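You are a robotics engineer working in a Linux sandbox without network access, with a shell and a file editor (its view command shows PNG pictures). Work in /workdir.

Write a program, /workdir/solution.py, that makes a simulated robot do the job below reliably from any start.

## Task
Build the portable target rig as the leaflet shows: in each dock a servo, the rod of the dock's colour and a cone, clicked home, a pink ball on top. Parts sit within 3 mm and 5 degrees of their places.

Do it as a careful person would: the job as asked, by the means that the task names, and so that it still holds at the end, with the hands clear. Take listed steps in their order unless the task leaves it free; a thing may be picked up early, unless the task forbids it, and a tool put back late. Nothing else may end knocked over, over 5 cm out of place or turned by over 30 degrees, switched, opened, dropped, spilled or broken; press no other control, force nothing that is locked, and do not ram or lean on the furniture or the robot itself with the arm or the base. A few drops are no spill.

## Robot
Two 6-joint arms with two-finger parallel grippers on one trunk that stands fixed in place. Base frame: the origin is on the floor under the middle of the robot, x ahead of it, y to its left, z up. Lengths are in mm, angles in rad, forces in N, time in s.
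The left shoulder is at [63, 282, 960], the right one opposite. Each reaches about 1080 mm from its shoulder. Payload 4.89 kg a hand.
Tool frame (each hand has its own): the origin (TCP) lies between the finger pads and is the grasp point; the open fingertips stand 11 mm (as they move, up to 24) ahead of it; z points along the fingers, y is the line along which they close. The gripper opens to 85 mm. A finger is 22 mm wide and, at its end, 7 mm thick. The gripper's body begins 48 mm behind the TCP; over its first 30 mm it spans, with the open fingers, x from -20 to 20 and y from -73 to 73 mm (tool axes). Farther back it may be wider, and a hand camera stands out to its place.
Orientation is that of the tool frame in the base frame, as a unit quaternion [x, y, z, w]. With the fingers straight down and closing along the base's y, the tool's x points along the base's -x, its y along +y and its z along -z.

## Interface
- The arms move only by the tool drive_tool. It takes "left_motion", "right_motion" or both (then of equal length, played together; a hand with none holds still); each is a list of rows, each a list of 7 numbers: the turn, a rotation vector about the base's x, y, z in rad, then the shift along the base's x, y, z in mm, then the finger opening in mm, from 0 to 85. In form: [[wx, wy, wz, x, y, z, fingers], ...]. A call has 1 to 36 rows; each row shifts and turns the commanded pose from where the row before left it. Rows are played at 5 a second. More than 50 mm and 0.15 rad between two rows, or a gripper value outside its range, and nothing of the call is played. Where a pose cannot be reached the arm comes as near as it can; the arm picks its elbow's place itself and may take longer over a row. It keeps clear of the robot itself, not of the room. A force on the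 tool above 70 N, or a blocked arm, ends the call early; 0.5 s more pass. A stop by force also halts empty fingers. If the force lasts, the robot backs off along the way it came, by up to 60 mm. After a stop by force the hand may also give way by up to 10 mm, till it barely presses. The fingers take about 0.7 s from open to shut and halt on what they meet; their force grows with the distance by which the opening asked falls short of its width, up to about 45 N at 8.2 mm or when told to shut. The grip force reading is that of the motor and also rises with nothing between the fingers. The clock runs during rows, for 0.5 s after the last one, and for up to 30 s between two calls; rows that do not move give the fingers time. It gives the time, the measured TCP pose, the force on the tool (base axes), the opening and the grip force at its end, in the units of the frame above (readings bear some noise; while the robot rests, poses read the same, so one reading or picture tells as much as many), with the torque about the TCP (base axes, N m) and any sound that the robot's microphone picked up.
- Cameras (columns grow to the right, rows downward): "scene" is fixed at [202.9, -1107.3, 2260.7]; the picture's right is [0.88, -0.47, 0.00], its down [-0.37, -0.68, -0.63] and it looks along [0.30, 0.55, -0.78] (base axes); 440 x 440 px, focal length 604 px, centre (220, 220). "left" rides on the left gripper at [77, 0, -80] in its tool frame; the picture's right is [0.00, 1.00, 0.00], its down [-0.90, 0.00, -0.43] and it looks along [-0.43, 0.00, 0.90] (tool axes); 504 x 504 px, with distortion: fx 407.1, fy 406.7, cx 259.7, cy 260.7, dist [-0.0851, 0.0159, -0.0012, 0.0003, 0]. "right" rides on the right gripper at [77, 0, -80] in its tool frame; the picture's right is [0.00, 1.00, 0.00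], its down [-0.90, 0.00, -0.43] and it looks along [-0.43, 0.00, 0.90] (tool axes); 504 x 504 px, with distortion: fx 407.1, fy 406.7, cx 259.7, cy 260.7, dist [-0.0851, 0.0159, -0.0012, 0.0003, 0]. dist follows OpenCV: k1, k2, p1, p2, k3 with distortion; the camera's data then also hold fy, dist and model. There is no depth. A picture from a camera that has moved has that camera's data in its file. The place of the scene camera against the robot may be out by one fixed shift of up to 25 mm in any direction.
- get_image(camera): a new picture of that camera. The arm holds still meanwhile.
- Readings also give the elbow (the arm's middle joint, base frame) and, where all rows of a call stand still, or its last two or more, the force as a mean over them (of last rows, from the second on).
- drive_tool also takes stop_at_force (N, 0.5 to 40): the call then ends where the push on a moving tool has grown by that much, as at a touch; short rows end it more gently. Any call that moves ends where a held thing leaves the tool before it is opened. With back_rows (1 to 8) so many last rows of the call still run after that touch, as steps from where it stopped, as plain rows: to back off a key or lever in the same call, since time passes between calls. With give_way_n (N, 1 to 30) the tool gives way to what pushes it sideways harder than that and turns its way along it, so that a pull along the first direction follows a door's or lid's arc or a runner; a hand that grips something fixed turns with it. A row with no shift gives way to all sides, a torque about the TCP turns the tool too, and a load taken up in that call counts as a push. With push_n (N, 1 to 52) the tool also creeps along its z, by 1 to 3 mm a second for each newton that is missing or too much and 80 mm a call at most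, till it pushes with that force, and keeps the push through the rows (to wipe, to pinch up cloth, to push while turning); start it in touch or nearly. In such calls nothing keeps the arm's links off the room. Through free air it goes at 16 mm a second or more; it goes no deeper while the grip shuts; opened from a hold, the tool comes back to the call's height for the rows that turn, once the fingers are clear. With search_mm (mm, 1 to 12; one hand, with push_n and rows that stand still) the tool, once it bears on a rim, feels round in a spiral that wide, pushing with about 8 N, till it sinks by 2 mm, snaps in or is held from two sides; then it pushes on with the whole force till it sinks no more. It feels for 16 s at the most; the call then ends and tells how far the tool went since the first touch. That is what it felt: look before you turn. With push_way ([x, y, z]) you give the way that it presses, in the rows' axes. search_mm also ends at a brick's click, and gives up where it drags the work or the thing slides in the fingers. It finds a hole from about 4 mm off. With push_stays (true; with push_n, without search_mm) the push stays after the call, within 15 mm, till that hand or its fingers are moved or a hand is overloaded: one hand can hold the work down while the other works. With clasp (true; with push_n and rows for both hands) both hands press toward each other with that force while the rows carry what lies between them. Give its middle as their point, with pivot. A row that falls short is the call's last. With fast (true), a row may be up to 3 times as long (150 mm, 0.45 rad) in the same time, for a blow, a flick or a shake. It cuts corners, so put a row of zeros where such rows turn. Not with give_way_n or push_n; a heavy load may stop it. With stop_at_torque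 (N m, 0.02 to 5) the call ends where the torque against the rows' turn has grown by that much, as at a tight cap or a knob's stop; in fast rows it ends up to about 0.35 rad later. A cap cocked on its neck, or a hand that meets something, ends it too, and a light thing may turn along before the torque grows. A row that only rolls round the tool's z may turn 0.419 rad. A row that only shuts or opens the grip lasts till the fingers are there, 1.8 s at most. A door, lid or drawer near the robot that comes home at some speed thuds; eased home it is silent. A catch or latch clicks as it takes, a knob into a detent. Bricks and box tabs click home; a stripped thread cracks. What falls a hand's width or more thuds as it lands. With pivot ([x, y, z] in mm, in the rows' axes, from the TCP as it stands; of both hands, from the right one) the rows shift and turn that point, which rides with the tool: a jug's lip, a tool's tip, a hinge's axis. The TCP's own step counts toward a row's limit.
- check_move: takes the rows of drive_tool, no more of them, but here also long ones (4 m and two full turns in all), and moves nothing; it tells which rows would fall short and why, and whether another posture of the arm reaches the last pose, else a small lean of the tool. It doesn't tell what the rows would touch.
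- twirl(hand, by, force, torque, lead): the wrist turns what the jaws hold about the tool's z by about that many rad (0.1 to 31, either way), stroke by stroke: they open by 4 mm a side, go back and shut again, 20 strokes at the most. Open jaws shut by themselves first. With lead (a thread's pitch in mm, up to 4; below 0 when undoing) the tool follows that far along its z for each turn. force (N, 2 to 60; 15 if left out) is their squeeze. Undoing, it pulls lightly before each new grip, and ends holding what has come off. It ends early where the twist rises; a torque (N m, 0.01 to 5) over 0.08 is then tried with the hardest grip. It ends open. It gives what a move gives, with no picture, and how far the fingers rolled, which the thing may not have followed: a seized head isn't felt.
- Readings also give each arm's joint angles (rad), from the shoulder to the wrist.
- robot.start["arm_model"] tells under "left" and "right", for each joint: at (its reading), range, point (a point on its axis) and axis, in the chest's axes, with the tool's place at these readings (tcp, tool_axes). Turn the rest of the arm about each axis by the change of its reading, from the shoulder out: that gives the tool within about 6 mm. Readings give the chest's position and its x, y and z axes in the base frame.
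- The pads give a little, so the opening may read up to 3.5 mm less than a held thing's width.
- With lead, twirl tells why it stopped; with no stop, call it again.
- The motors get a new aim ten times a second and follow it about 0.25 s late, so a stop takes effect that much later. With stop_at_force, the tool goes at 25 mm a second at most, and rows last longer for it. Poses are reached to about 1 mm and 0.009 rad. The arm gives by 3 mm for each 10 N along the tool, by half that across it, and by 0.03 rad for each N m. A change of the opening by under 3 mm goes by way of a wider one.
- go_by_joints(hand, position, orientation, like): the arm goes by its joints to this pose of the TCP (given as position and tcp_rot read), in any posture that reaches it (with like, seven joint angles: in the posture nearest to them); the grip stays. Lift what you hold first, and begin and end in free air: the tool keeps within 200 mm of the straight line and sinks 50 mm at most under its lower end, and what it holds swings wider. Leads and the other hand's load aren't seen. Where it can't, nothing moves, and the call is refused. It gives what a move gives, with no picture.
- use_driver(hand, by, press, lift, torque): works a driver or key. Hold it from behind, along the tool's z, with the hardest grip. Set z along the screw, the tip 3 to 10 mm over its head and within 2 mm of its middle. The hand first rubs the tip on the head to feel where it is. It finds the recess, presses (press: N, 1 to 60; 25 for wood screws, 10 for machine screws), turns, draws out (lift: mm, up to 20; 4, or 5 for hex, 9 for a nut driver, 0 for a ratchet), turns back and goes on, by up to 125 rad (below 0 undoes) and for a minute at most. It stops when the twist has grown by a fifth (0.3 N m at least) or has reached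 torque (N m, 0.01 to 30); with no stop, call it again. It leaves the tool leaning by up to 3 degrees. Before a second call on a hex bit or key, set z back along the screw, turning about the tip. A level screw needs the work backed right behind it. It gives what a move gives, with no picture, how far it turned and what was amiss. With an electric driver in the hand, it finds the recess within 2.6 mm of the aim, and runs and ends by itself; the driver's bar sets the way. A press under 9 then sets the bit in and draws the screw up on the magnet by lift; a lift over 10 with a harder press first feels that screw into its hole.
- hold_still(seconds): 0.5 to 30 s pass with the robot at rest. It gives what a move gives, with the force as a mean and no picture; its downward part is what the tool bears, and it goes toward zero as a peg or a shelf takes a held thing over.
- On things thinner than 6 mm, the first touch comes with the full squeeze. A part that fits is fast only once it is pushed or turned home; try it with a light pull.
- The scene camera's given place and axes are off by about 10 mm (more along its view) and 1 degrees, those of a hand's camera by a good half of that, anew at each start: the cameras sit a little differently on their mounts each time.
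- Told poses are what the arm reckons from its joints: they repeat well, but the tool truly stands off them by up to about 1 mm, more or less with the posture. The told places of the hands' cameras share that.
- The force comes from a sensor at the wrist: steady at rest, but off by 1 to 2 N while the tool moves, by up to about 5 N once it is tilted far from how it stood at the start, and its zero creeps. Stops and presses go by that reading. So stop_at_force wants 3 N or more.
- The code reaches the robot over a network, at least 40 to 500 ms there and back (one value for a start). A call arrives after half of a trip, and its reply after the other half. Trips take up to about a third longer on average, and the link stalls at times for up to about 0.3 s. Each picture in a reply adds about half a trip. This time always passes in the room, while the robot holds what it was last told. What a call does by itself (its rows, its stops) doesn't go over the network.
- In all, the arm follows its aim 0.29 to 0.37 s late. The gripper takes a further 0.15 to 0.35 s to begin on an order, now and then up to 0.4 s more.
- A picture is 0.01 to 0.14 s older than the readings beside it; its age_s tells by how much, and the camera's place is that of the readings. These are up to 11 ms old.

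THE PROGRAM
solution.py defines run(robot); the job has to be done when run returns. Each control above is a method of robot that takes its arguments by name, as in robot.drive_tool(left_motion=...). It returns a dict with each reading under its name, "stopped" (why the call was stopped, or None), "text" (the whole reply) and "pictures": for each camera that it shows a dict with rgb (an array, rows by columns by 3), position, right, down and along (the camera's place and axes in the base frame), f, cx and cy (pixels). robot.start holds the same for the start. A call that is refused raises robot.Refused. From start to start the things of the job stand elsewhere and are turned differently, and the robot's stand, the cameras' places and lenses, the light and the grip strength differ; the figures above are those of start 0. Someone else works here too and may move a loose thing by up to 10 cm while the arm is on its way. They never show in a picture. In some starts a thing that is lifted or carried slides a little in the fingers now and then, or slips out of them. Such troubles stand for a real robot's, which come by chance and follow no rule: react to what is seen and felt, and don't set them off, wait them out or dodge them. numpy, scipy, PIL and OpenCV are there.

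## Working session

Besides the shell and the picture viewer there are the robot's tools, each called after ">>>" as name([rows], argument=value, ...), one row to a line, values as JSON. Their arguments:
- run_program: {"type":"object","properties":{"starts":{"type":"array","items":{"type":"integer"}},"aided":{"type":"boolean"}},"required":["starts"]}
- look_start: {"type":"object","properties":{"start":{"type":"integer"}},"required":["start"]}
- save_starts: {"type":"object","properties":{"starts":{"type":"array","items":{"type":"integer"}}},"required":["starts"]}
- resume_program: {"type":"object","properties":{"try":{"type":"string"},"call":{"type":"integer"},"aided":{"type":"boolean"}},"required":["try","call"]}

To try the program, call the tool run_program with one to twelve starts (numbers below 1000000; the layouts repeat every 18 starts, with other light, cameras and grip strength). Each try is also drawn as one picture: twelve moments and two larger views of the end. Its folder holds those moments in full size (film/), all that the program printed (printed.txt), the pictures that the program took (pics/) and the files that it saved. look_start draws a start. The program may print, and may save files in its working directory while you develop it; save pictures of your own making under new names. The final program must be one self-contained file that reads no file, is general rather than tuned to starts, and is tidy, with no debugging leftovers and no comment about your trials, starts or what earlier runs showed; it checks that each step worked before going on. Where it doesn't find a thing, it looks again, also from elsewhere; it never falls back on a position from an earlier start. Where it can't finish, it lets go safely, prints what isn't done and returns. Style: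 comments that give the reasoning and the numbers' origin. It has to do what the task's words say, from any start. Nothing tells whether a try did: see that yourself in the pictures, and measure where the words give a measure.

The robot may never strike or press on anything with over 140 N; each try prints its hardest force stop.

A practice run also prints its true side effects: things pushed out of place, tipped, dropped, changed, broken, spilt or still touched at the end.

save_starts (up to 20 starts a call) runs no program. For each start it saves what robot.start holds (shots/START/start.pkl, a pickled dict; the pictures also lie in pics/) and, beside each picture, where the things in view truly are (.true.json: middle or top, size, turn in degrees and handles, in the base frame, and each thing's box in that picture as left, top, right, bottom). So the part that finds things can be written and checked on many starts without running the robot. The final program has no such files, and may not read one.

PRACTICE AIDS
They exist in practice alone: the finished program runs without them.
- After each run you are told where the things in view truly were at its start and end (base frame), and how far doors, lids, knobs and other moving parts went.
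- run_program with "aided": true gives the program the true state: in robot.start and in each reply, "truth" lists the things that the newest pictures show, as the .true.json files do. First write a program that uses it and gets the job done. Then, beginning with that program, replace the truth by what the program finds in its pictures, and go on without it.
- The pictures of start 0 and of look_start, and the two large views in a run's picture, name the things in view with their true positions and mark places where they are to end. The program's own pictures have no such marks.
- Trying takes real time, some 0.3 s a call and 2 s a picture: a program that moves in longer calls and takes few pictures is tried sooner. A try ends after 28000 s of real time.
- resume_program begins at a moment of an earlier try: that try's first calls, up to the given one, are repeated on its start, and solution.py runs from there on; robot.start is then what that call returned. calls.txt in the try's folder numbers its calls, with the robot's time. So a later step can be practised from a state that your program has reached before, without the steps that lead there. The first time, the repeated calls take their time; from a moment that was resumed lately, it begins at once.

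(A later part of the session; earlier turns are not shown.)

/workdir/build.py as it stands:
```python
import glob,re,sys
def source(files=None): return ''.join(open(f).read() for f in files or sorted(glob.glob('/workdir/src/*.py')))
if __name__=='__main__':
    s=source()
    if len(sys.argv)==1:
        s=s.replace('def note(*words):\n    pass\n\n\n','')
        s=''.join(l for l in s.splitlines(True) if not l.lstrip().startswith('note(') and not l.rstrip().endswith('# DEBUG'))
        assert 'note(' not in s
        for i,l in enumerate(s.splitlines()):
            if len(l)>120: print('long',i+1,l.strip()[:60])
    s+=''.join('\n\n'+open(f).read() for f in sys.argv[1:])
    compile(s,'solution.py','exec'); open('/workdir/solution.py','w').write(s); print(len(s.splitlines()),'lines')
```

```bash
cd /workdir; python3 build.py; wc solution.py; sed -n 1,620p solution.py
```

```text
2284 lines
  2284  15023 116634 solution.py
"""Build the portable target rig: in each of the five docks a servo, the rod of the dock's colour, a cone and a ball.

The hand cameras look over the table and are calibrated on the rig's plate. Models of the parts are fitted to the
pictures, and all else is mapped as ground to keep clear of. Then one move at a time is planned, in the leaflet's
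order, for whichever hand has the most room. Close looks check each part before it is gripped, in the fingers, over
its seat and after it is let go; servos, rods and cones are pressed until they click. When a part has been moved or
has slipped, the robot looks for it and plans anew from what it sees.
"""
import itertools
from collections import namedtuple
from functools import cache, cached_property, reduce

import cv2
import numpy as np
from scipy.sparse.csgraph import dijkstra
from scipy.spatial import ConvexHull
from scipy.spatial.transform import Rotation

# ---------------------------------------------------------------------------
# Poses: 4 x 4 matrices, lengths in mm
# ---------------------------------------------------------------------------
EX, EY, EZ = np.eye(3)
rad, norm = np.radians, np.linalg.norm


def unit(v):
    return v / np.maximum(norm(v, axis=-1, keepdims=True), 1e-12)


def turn(rotvec):
    return Rotation.from_rotvec(rotvec).as_matrix()


def rotvec(R):
    return Rotation.from_matrix(R).as_rotvec()


def pose(p=(0, 0, 0), R=None):
    T = np.eye(4)
    T[:3, 3] = p
    if R is not None:
        T[:3, :3] = R
    return T


def upright(p, yaw=0.0):
    return pose(p, turn(yaw * EZ))


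def inverse(T):
    return pose(-T[:3, :3].T @ T[:3, 3], T[:3, :3].T)


def apply(T, points):
    return np.asarray(points, float) @ T[:3, :3].T + T[:3, 3]


def shifted(T, by):
    return pose(T[:3, 3] + by, T[:3, :3])


def twisted(T, twist):
    """T turned by twist[:3] about its own origin and shifted by twist[3:], both in its own axes."""
    return T @ pose(twist[3:], turn(twist[:3]))


def twist_between(A, B):
    D = inverse(A) @ B
    return np.r_[rotvec(D[:3, :3]), D[:3, 3]]


def angle_between(a, b):
    return np.arctan2(norm(np.cross(a, b)), a @ b)


def swing(a, b):
    """The shortest turn that takes direction a to direction b."""
    return turn(unit(np.cross(a, b)) * angle_between(a, b))


def heading(v):
    return np.arctan2(v[1], v[0])


# ---------------------------------------------------------------------------
# Shapes: every thing is a list of convex solids, each with a look
# ---------------------------------------------------------------------------
# Colours as the hand cameras show them, as multiples of the grey table top.
LOOKS = {
    "table": (1.0, 1.0, 1.0), "black": (0.17, 0.17, 0.17), "finger": (0.27, 0.27, 0.27),
    "plate": (0.52, 0.53, 0.56), "wall": (0.88, 0.88, 0.88), "white": (1.2, 1.2, 1.2),
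    "wood": (1.18, 0.94, 0.64), "pink": (1.25, 0.47, 1.05), "red": (1.1, 0.28, 0.26),
    "blue": (0.24, 0.5, 1.05), "yellow": (1.35, 1.15, 0.22), "green": (0.26, 0.75, 0.32),
    "bracket": (1.1, 1.1, 1.12),
}


class Polytope:
    """The convex hull of some points, with its face planes and its edges."""

    def __init__(self, points, look):
        hull = ConvexHull(points)
        self.look, self.corners = look, hull.points[hull.vertices]
        self.middle = (self.corners.min(0) + self.corners.max(0)) / 2
        self.inside = self.corners.mean(0)
        self.radius = norm(self.corners - self.middle, axis=1).max()
        self.planes = hull.equations[np.unique(hull.equations.round(4) + 0.0, axis=0, return_index=True)[1]]
        edges = [(*np.delete(simplex, k), f, g)
                 for f, simplex in enumerate(hull.simplices) for k, g in enumerate(hull.neighbors[f])
                 if f < g and hull.equations[f, :3] @ hull.equations[g, :3] < 0.99999]
        a, b, f, g = np.array(edges).T
        self.edge_from, self.edge_to = hull.points[a], hull.points[b]
        self.edge_faces = hull.equations[f], hull.equations[g]

    def rim(self, eye):
        """Start and end points of the edges that outline the solid for an eye."""
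        facing = [face[:, :3] @ eye + face[:, 3] > 0 for face in self.edge_faces]
        on_rim = facing[0] != facing[1]
        return self.edge_from[on_rim], self.edge_to[on_rim]

    def hit(self, eye, rays):
        """How far each ray goes until it enters the solid (inf where it misses)."""
        outside = self.planes[:, :3] @ eye + self.planes[:, 3]
        rate = rays @ self.planes[:, :3].T
        t = -outside / np.where(np.abs(rate) < 1e-12, 1e-12, rate)
        enter = np.where(rate < 0, t, -np.inf).max(1)
        leave = np.where(rate >= 0, t, np.inf).min(1)
        return np.where((enter < leave) & (enter > 0), enter, np.inf)


class Sphere:
    """A ball about the origin, to be used like a Polytope."""

    def __init__(self, radius, look):
        self.look, self.radius = look, radius
        self.middle = self.inside = np.zeros(3)
        self.corners = radius * np.array(list(itertools.product((-1, 1), repeat=3)))

    def rim(self, eye):
        d = max(norm(eye), self.radius + 1)
        a = np.linspace(0, 2 * np.pi, 73)
        circle = np.c_[np.cos(a), np.sin(a), 0 * a] @ swing(EZ, unit(eye + 1e-6)).T
        points = eye * (self.radius / d) ** 2 + circle * self.radius * np.sqrt(1 - (self.radius / d) ** 2)
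        return points[:-1], points[1:]

    def hit(self, eye, rays):
        along = -rays @ eye
        square = along ** 2 - eye @ eye + self.radius ** 2
        return np.where((square > 0) & (along > 0), along - np.sqrt(np.abs(square)), np.inf)


def box(xs, ys, zs, look):
    return Polytope(list(itertools.product(xs, ys, zs)), look)


def lathe(profile, look, sides=32):
    """A round solid about z from (radius, height) pairs; the polygon has the circle's mean radius."""
    a = (np.arange(sides) + 0.5) * 2 * np.pi / sides
    grow = 3 / (1 + 2 * np.cos(np.pi / sides))
    return Polytope([(r * grow * np.cos(t), r * grow * np.sin(t), z) for r, z in profile for t in a], look)


def both(v):
    return -v, v


Body = namedtuple("Body", "solids T")


# ---------------------------------------------------------------------------
# The kit. Sizes were measured in close pictures; each part's origin is the
# middle of its foot (a ball's: its centre), with z along its axis.
# ---------------------------------------------------------------------------
TABLE_Z = 740.0
PLATE_HALF, PLATE_H = (94.3, 199.4), 10.0
DOCK_AT = {"red": (-35, 150), "blue": (45, 75), "yellow": (-35, 0), "green": (45, -75), "white": (-35, -150)}
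DOCK_FLOOR, DOCK_RIM, LABEL_BEFORE_DOCK = 13.0, 20.3, 34.0
ROD_LENGTH = {"red": 90, "blue": 170, "yellow": 110, "green": 150, "white": 130}
SERVO_H, SOCKET_FLOOR = 83.5, 64.0
CONE_H, CONE_R, CONE_BORE = 57.6, 24.4, 17.0
BALL_R, BALL_IN_CONE = 29.0, 78.0
# The balls are foam. Told to close to 43 mm, the fingers hold one with about 3 N; a harder squeeze may pop it out.
BALL_OPENING, BALL_SQUEEZED = 43.0, 44.0
TRAY_H, RACK_H = 12.0, 22.0


def plate_solids():
    """The dark plate, and for each dock a coloured label and a pale box with a white rim."""
    solids = [box(both(PLATE_HALF[0]), both(PLATE_HALF[1]), (0, PLATE_H), "plate")]
    rim = (DOCK_RIM - 0.1, DOCK_RIM)
    for colour, (x, y) in DOCK_AT.items():
        label = [(x - LABEL_BEFORE_DOCK + sx * u, y + sy * v, z) for sx in (-1, 1) for sy in (-1, 1)
                 for u, v in ((9.9, 16.1), (8.9, 18.5), (6.6, 19.5)) for z in (PLATE_H, PLATE_H + 0.1)]
        solids += [Polytope(label, colour), box((x - 16.8, x + 16.8), (y - 20.8, y + 20.8), (PLATE_H, rim[0]), "wall")]
        for s in (-1, 1):
            solids += [box((x + s * 14, x + s * 16.8), (y - 20.8, y + 20.8), rim, "white"),
                       box((x - 14, x + 14), (y + s * 18, y + s * 20.8), rim, "white")]
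    return solids


def servo_solids():
    """A black case and socket, and a pale bracket that hangs on a black hub."""
    half, full = np.linspace(0, np.pi, 9), np.arange(16) * np.pi / 8
    arm = [(-10.4, 60.6), (10.4, 60.6)] + [(10.4 * np.cos(a), 38.2 - 10.4 * np.sin(a)) for a in half]
    return [box(both(17.35), both(13.4), (0, 49.6), "black"),
            lathe([(7.75, 63.4), (7.75, SERVO_H - 0.5), (7.25, SERVO_H)], "black", 24),
            box(both(23.9), both(10.4), (60.6, 63.4), "bracket"),
            Polytope([(x, 9.8 * np.cos(a), 38.2 + 9.8 * np.sin(a)) for x in both(21.1) for a in full], "black"),
            *(Polytope([(s * x, y, z) for x in (21.1, 23.9) for y, z in arm], "bracket") for s in (-1, 1))]


def rod_solids(colour):
    """An 8 mm rod with a 13 mm coloured sleeve near its foot."""
    top = ROD_LENGTH[colour]
    return [lathe([(3.2, 0), (4, 0.8), (4, 26.5)], "black", 16),
            lathe([(6, 26.5), (6.5, 27), (6.5, 55.9), (6, 56.4)], colour, 16),
            lathe([(4, 56.4), (4, top - 0.8), (3.2, top)], "black", 16)]


def squeezed_ball_solids():
    """Between the pads a ball is flattened along the tool's y."""
    round_ball = lathe([(BALL_R * np.sin(a), BALL_R * np.cos(a)) for a in np.linspace(0.1, np.pi - 0.1, 15)], "pink")
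    return [Polytope(round_ball.corners[:, [0, 2, 1]] * (1, BALL_SQUEEZED / 2 / BALL_R, 1), "pink")]


PLATE = plate_solids()
SOLIDS = {
    "servo": servo_solids(),
    "cone": [lathe([(7.75, 0), (7.75, 17.5)], "black", 24),
             lathe([(7.75, 17.5), (CONE_R, 49.8), (CONE_R, CONE_H)], "black")],
    "ball": [Sphere(BALL_R - 0.2, "pink")],
    "squeezed ball": squeezed_ball_solids(),
    **{colour: rod_solids(colour) for colour in ROD_LENGTH},
}

# Simpler hulls for keeping clear: a block is (half x, half y), a round is (lower radius, upper radius).
Hull = namedtuple("Hull", "form a b low high")
HULLS = {
    "servo": [Hull("block", 17.5, 13.5, 0, 50), Hull("block", 24, 10.5, 28, 63.5), Hull("round", 8, 8, 63, SERVO_H)],
    "cone": [Hull("round", 8, 8, 0, 17.5), Hull("round", 8, CONE_R, 17.5, 50),
             Hull("round", CONE_R, CONE_R, 50, CONE_H)],
    "ball": [Hull("ball", BALL_R, BALL_R, -BALL_R, BALL_R)],
    **{colour: [Hull("round", 4, 4, 0, top), Hull("round", 6.5, 6.5, 26.5, 56.5)]
       for colour, top in ROD_LENGTH.items()},
}


def hull_distance(hull, p):
    if hull.form == "ball":
        return norm(p, axis=-1) - hull.a
    height = np.maximum(hull.low - p[..., 2], p[..., 2] - hull.high)
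    if hull.form == "block":
        gaps = np.stack([np.abs(p[..., 0]) - hull.a, np.abs(p[..., 1]) - hull.b, height], -1)
    else:
        slope = (hull.b - hull.a) / (hull.high - hull.low)
        radius = hull.a + slope * (np.clip(p[..., 2], hull.low, hull.high) - hull.low)
        gaps = np.stack([(np.hypot(p[..., 0], p[..., 1]) - radius) / np.hypot(1, slope), height], -1)
    return norm(np.maximum(gaps, 0), axis=-1) + np.minimum(gaps.max(-1), 0)


def part_distance(shape, points):
    return np.min([hull_distance(hull, points) for hull in HULLS[shape]], 0)


def beads(a, b, radius, spacing):
    """Spheres (x, y, z, radius) in a row from a to b."""
    points = np.linspace(a, b, int(np.ceil(norm(np.subtract(b, a)) / spacing)) + 1)
    return np.c_[points, np.full(len(points), radius)]


# A carried part, as spheres that fill it.
BEADS = {
    "servo": np.vstack([beads((-8, 0, 12), (8, 0, 12), 18, 20), beads((-13, 0, 36), (13, 0, 36), 16, 15),
                        beads((-15, 0, 55), (15, 0, 55), 14, 15), [(0, 0, 75, 11)]]),
    "cone": np.array([(0, 0, 7, 10), (0, 0, 22, 13), (0, 0, 36, 19)]
                     + [(14 * np.cos(a), 14 * np.sin(a), 50, 12) for a in np.arange(6) * np.pi / 3]),
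    "ball": np.array([(0, 0, 0, BALL_R)]),
    **{colour: beads((0, 0, 4), (0, 0, top - 4), 7, 10) for colour, top in ROD_LENGTH.items()},
}


def kind_of(shape):
    return "rod" if shape in ROD_LENGTH else shape.split()[-1]


class Part:
    """shape is 'servo', 'cone', 'ball' or a rod's colour; dock is where it is fitted, if it is."""

    def __init__(self, shape, T, dock=None):
        self.shape, self.T, self.dock = shape, T, dock
        self.kind = kind_of(shape)
        self.name = f"{shape} rod" if self.kind == "rod" else self.kind

    @property
    def body(self):
        return Body(SOLIDS[self.shape], self.T)

    @property
    def middle(self):
        return apply(self.T, middle_of(self.shape))

    @property
    def corners(self):
        return apply(self.T, np.vstack([solid.corners for solid in SOLIDS[self.shape]]))

    @property
    def bounds(self):
        if self.kind == "ball":
            return self.middle - BALL_R, self.middle + BALL_R
        return self.corners.min(0), self.corners.max(0)

    @property
    def lean(self):
        return 0.0 if self.kind == "ball" else angle_between(self.T[:3, 2], EZ)


def gap_between(a, b):
    spheres = BEADS[a.shape]
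    return (part_distance(b.shape, apply(inverse(b.T) @ a.T, spheres[:, :3])) - spheres[:, 3]).min()


# From the bottom of a tower up, which is also the leaflet's order.
KINDS = ["servo", "rod", "cone", "ball"]
# How a part lies on level ground: a servo on its face or on its bracket, a cone on its foot and its rim.
LYING = {"servo": [turn(rad(90) * EX), turn(rad(80) * EY)], "rod": [turn(rad(-90) * EY)],
         "cone": [turn(rad(-71.5) * EY)], "ball": []}


def seated(kind, dock, plate):
    """The part of this kind as it sits in a dock's tower. Each reaches down to the floor of its socket."""
    rod_top = DOCK_FLOOR + SOCKET_FLOOR + ROD_LENGTH[dock]
    height = {"servo": DOCK_FLOOR, "rod": DOCK_FLOOR + SOCKET_FLOOR, "cone": rod_top - CONE_BORE,
              "ball": rod_top - CONE_BORE + BALL_IN_CONE}[kind]
    return Part(dock if kind == "rod" else kind, plate @ upright((*DOCK_AT[dock], height), np.pi / 2), dock)


def middle_of(shape):
    return EZ * {"servo": SERVO_H, "cone": CONE_H, **ROD_LENGTH}.get(shape, 0) / 2


# ---------------------------------------------------------------------------
# The hand
# ---------------------------------------------------------------------------
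FULL_GAP = 85.0
FINGERS_DOWN = np.diag([-1.0, 1.0, -1.0])
# As the robot's description has it, to the digits that the pictures' data give.
CAMERA_IN_TOOL = pose((76.7, 0, -79.7), turn(-np.arcsin(0.4307) * EY) @ turn(np.pi / 2 * EZ))


def fingertip(gap):
    """How far the tips stand ahead of the TCP: they swing on 57.5 mm links, from 11 mm (open) to 24 mm (shut)."""
    return np.sqrt(57.5 ** 2 - (gap / 2 - 5.6) ** 2) - 33


# One finger as the camera sees it, from the inner edge of its tip: pad, pad carrier and linkage.
FINGER = [box(both(11.3), (0, 7), (-38, 0), "finger"), box(both(8), (6, 15), (-40, -4), "finger"),
          Polytope([(x, y, z) for x in both(20) for y, z in ((1, -40), (8, -35), (33, -42), (48, -85), (-3, -85))],
                   "finger")]


def finger_bodies(gap):
    return [(FINGER, upright((0, side * gap / 2, fingertip(gap)), yaw)) for side, yaw in ((1, 0), (-1, np.pi))]


def hand_spheres(gap):
    """The gripper with its camera as spheres in the tool frame."""
    y, tip = gap / 2, fingertip(gap)
    elbow = (0, 58 + 5 * gap / FULL_GAP, -72 - 14 * gap / FULL_GAP)
    finger = np.vstack(
        [beads((x, y + 3.5, tip - 3.5), (x, y + 3.5, tip - 34), 4.2, 8) for x in (-7.5, 0, 7.5)]
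        + [[(x, y + v, tip - 0.7, 0.7) for x in both(10) for v in (0.7, 6.3)],
           beads((0, y + 8, tip - 12), (0, y + 9, tip - 36), 8, 9)]
        + [beads((x, y + 9, tip - 46), (x, 14, -82), 9, 12) for x in both(12)]
        + [beads((x, y + 22, tip - 50), np.add(elbow, (x, 0, 0)), 11, 12) for x in both(6)])
    trunk = np.vstack([beads((x, -16, -60), (x, 16, -60), 12, 11) for x in (-9, 0, 9)]
                      + [beads((0, -42, -88), (0, 42, -88), 24, 21), beads((0, 0, -118), (0, 0, -150), 43, 32),
                         beads((-36, 0, -88), (-36, 0, -102), 26, 14),
                         beads((38, 0, -120), (70, 0, -104), 9, 10), [(82, 0, -94, 22)]])
    return np.vstack([finger, finger * (1, -1, 1, 1), trunk])


# ---------------------------------------------------------------------------
# Pictures, and fitting shapes to the edges in them
# ---------------------------------------------------------------------------
class Camera:
    """What is learned about a hand camera: how it really sits, its lens's scale and its colour for the table."""

    def __init__(self):
        self.mount, self.zoom, self.grey = np.eye(4), 1.0, np.full(3, 128.0)
        self.in_tool, self.places = CAMERA_IN_TOOL, []

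    def locate(self, told, tool):
        """The told place on the gripper may be a few mm off the usual one. A reading tells it to about 0.4 mm."""
        self.places.append(twist_between(CAMERA_IN_TOOL, inverse(tool) @ told))
        self.in_tool = twisted(CAMERA_IN_TOOL, np.median(self.places, axis=0))


def chroma(colour):
    """Colour without brightness, so that shade does not change it."""
    level = np.log(np.asarray(colour) + 0.04)
    return level - level.mean(-1, keepdims=True)


HUES = ["table", "wood", "pink", "red", "blue", "yellow", "green"]
# The looks by which parts are told from the ground.
SIGNS = ["black", "white"] + HUES[2:]
# A survey holds over twenty pictures at once, so what is worked out from them is kept in small integers.
FULL_LIGHT, SURE = 65535, 100
# Lens blur mixes light, not picture values: edges lie true only with the gamma of 2.2 undone.
LIGHT_OF_VALUE = np.rint(FULL_LIGHT * np.linspace(0, 1, 256) ** 2.2).astype(np.uint16)


class View:
    """One picture of a hand camera."""

    def __init__(self, picture, camera, gap):
        self.camera, self.gap = camera, gap
        self.rgb = np.asarray(picture["rgb"], np.uint8)
        self.light = cv2.GaussianBlur(LIGHT_OF_VALUE[self.rgb], (0, 0), 0.7)
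        self.size = self.rgb.shape[1::-1]
        self.told_focal = np.array([picture["f"], picture["fy"]], float)
        self.centre = np.array([picture["cx"], picture["cy"]], float)
        self.dist = np.array(picture["dist"], float)
        axes = np.array([picture[k] for k in ("right", "down", "along")], float).T
        self.told = pose(picture["position"], Rotation.from_matrix(axes).as_matrix())
        self.nudge, self.black_and_white = np.eye(4), None

    @property
    def T(self):
        return self.told @ self.nudge @ self.camera.mount

    @property
    def focal(self):
        return self.told_focal * self.camera.zoom

    @property
    def tool(self):
        return self.told @ self.nudge @ inverse(self.camera.in_tool)

    @property
    def colour(self):
        """The picture in multiples of the table's colour."""
        return cv2.GaussianBlur(self.rgb.astype(np.float32), (0, 0), 0.8) / self.camera.grey.astype(np.float32)

    @cached_property
    def hue(self):
        """For each pixel the index of the nearest of HUES; dark pixels have none and count as grey."""
        known = chroma([LOOKS[name] for name in HUES]).astype(np.float32)
        nearest = ((known ** 2).sum(1) - 2 * chroma(self.colour) @ known.T).argmin(2)
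        return np.where(self.colour.max(2) > 0.3, nearest, 0).astype(np.uint8)

    def mask(self, name):
        return (self.hue == HUES.index(name)).astype(np.uint8)

    def blobs(self, name, least):
        """Centres (px) of the patches of a colour that have at least so many pixels."""
        _, _, stats, centres = cv2.connectedComponentsWithStats(self.mask(name))
        return centres[1:][stats[1:, cv2.CC_STAT_AREA] >= least]

    def fingers(self):
        return [Body(solids, self.tool @ T) for solids, T in finger_bodies(self.gap)]

    def covered(self, bodies):
        """A coarse mask of the pixels that show these bodies."""
        uv = np.mgrid[0:self.size[1]:4, 0:self.size[0]:4][::-1].transpose(1, 2, 0) + 1.5
        hit = cast(self.T[:3, 3], self.rays(uv), bodies)[2].reshape(uv.shape[:2]) >= 0
        return cv2.resize(hit.astype(np.float32), self.size)

    @cached_property
    def open(self):
        """Where the picture shows the room and not the fingers."""
        return cv2.erode((self.covered(self.fingers()) < 0.1).astype(np.uint8), np.ones((9, 9)))

    def shows(self, point):
        uv = self.project(point)
        return bool(self.within(uv, 10) and self.open[int(uv[1]), int(uv[0])])

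    def signs(self, plate):
        """For each of SIGNS how much each pixel looks like it, from 0 to SURE.

        A black face that is lit head-on is 0.4 times as bright as the table, and 0.75 times as bright as the plate."""
        if self.black_and_white is None:
            level, on_plate = self.colour.mean(2), self.covered([Body(PLATE[:1], plate)]) > 0.5
            plate_level = np.clip(np.percentile(np.r_[level[on_plate & (self.open > 0)], 0.46], 55), 0.36, 0.52)
            black = np.where(on_plate, (0.92 - level / plate_level) / 0.25, (0.64 - level) / 0.22)
            self.black_and_white = [np.rint(SURE * np.clip(look, 0, 1) * (self.hue < 2)).astype(np.int8)
                                    for look in (black, (level - 0.5) / 0.2)]
        return np.array(self.black_and_white + [SURE * self.mask(name).view(np.int8) for name in HUES[2:]])

    def pixels(self, q):
        """Pixels of points given in the camera's frame; points far outside the lens's field stay outside."""
        xy = q[..., :2] / np.maximum(q[..., 2:], 1e-3)
        x, y = xy[..., 0], xy[..., 1]
        r2 = np.minimum(x * x + y * y, 1.5)
        k1, k2, p1, p2, k3 = self.dist
        radial = 1 + r2 * (k1 + r2 * (k2 + r2 * k3))
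        xc, yc = np.clip(x, -1, 1), np.clip(y, -1, 1)
        bent = np.stack([x * radial + 2 * p1 * xc * yc + p2 * (r2 + 2 * xc * xc),
                         y * radial + p1 * (r2 + 2 * yc * yc) + 2 * p2 * xc * yc], -1)
        return bent * self.focal + self.centre

    def project(self, points):
        return self.pixels(apply(inverse(self.T), points))

    def rays(self, uv):
        """Unit directions in the base frame through pixels."""
        K = np.array([[self.focal[0], 0, self.centre[0]], [0, self.focal[1], self.centre[1]], [0, 0, 1]])
        xy = cv2.undistortPoints(np.asarray(uv, float).reshape(-1, 1, 2), K, self.dist).reshape(-1, 2)
        return unit(np.c_[xy, np.ones(len(xy))]) @ self.T[:3, :3].T

    def on_plane(self, uv, z):
        eye, rays = self.T[:3, 3], self.rays(uv)
        return eye + rays * ((z - eye[2]) / np.minimum(rays[:, 2], -0.05))[:, None]

    def within(self, uv, border=0):
        return ((uv >= border) & (uv <= np.array(self.size) - 1 - border)).all(-1)

    def sample(self, image, uv):
        count = uv.size // 2
        grid = np.resize(uv.astype(np.float32), (count // 1000 + 1, min(count + 1, 1000), 2))
        out = cv2.remap(image, grid, None, cv2.INTER_LINEAR, borderMode=cv2.BORDER_REPLICATE)
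        return out.reshape((-1,) + image.shape[2:])[:count].reshape(uv.shape[:-1] + image.shape[2:])


def cast(eye, rays, bodies):
    """For each ray the distance to the first solid, that solid's colour and the index of its body."""
    depth, owner = np.full(len(rays), np.inf), np.full(len(rays), -1)
    colour = np.tile(LOOKS["table"], (len(rays), 1))
    for index, body in enumerate(bodies):
        own_eye, own_rays = (eye - body.T[:3, 3]) @ body.T[:3, :3], rays @ body.T[:3, :3]
        for solid in body.solids:
            to = solid.middle - own_eye
            near = np.flatnonzero(to @ to - np.maximum(own_rays @ to, 0) ** 2 < solid.radius ** 2)
            if len(near):
                t = solid.hit(own_eye, own_rays[near])
                first = t < depth[near]
                depth[near[first]], owner[near[first]] = t[first], index
                colour[near[first]] = LOOKS[solid.look]
    return depth, colour, owner


Outline = namedtuple("Outline", "points normals weights contrast expected")


def outline(view, body, others, spacing=3.0):
    """Points of a body (own frame) where the picture should show an edge, with the colour step there."""
    to_camera = inverse(view.T) @ body.T
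    eye = inverse(to_camera)[:3, 3]
    parts = []
    for solid in body.solids:
        a, b = solid.rim(eye)
        ahead = np.minimum(apply(to_camera, a)[:, 2], apply(to_camera, b)[:, 2]) > 20
        a, b = a[ahead], b[ahead]
        length = norm(view.pixels(apply(to_camera, b)) - view.pixels(apply(to_camera, a)), axis=1)
        count = np.clip(np.ceil(length / spacing), 1, 60).astype(int)
        edge = np.repeat(np.arange(len(a)), count)
        share = (np.arange(len(edge)) - np.repeat(np.cumsum(count) - count, count) + 0.5) / count[edge]
        points = a[edge] + (b - a)[edge] * share[:, None]
        parts.append((points, unit(b - a)[edge], np.minimum(length / count / spacing, 2)[edge],
                      np.tile(solid.inside, (len(edge), 1)), np.tile(LOOKS[solid.look], (len(edge), 1))))
    points, tangent, weights, inside, colour = (np.concatenate(c) for c in zip(*parts))
    uv = view.pixels(apply(to_camera, points))
    along = unit(view.pixels(apply(to_camera, points + 0.1 * tangent)) - uv)
    normals = along[:, ::-1] * (1, -1)
    inward = view.pixels(apply(to_camera, points + 0.01 * (inside - points))) - uv
    normals *= -np.sign((normals * inward).sum(1))[:, None]
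    seen = np.flatnonzero(view.within(uv, 4) & (weights > 0.05))
    if not len(seen):
        return Outline(points[:0], normals[:0], weights[:0], colour[:0], weights[:0])
    # Two rays on each side of an edge tell whether it is hidden and what lies behind it.
    probes = uv[seen] + np.array([-2.0, -0.4, 0.4, 2.5])[:, None, None] * normals[seen]
    depth, shown, owner = cast(view.T[:3, 3], view.rays(probes), [body] + list(others))
    depth, shown, owner = depth.reshape(4, -1), shown.reshape(4, -1, 3), owner.reshape(4, -1)
    distance = norm(points[seen] - eye, axis=1)
    contrast = colour[seen] - shown[2]
    good = ((owner[:2] == 0).all(0) & (norm(shown[1] - colour[seen], axis=1) < 0.01)
            & ((depth[2:] > distance - 4) | (owner[2:] == 0)).all(0)
            & (norm(contrast, axis=1) > 0.45) & (norm(shown[3] - colour[seen], axis=1) > 0.3))
    seen = seen[good]
    expected = norm(np.log((colour[seen] + 0.1) / (shown[2, good] + 0.1)), axis=1)
    return Outline(points[seen], normals[seen], weights[seen], unit(contrast[good]), expected)


def find_edges(view, uv, normals, contrast, reach):
    """Along each normal: the offset (px) of the best edge with the expected colour step, and its strength."""
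    steps = np.arange(-reach - 2, reach + 2.01, 0.5)
    profile = view.sample(view.light, uv[:, None] + steps[:, None] * normals[:, None]) / np.float32(FULL_LIGHT)
    # Ratios choose the edge, so that black on the dark plate counts as much as the plate on the table.
    ratio = (np.log(profile ** (1 / 2.2) + 0.05) * contrast[:, None]).sum(2)
    drop = (ratio[:, :-4] - ratio[:, 4:])[:, 2:-2]
    best = (drop * (1 - 0.5 * (steps[4:-4] / reach) ** 2)).argmax(1)
    rows = np.arange(len(uv))
    # Differences place it: their peak lies on the edge, whatever the blur.
    level = (profile * contrast[:, None]).sum(2)
    slope = level[:, :-2] - level[:, 2:]
    window = best[:, None] + np.arange(1, 6)
    peak = window[rows, slope[rows[:, None], window].argmax(1)]
    left, mid, right = (slope[rows, peak + k] for k in (-1, 0, 1))
    fine = np.clip(0.5 * (right - left) / np.maximum(2 * mid - left - right, 1e-6), -1, 1)
    return steps[peak + 1] + 0.5 * fine, drop[rows, best]


def pixel_jacobian(view, T, points, normals):
    """How a twist of a body at T moves its points along the normals in the picture."""
    to_camera = inverse(view.T) @ T
    uv = view.pixels(apply(to_camera, points))
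    by_shift = np.stack([((view.pixels(apply(to_camera, points + 0.01 * e)) - uv) * normals).sum(1)
                         for e in np.eye(3)], 1) / 0.01
    return np.c_[np.cross(points, by_shift), by_shift]


def edge_terms(view, body, line, reach):
    """Edge offsets, their weights, their derivatives by a twist of the body, and the share found in place."""
    uv = view.project(apply(body.T, line.points))
    offset, strength = find_edges(view, uv, line.normals, line.contrast, reach)
    sure = np.clip(strength / (0.05 + 0.06 * line.expected) - 1, 0, 1)
    weights = line.weights * sure / (1 + (offset / (0.15 * reach + 0.1)) ** 2)
    hits = line.weights @ (sure * (np.abs(offset) < 1.3))
    return offset, weights, pixel_jacobian(view, body.T, line.points, line.normals), hits
```

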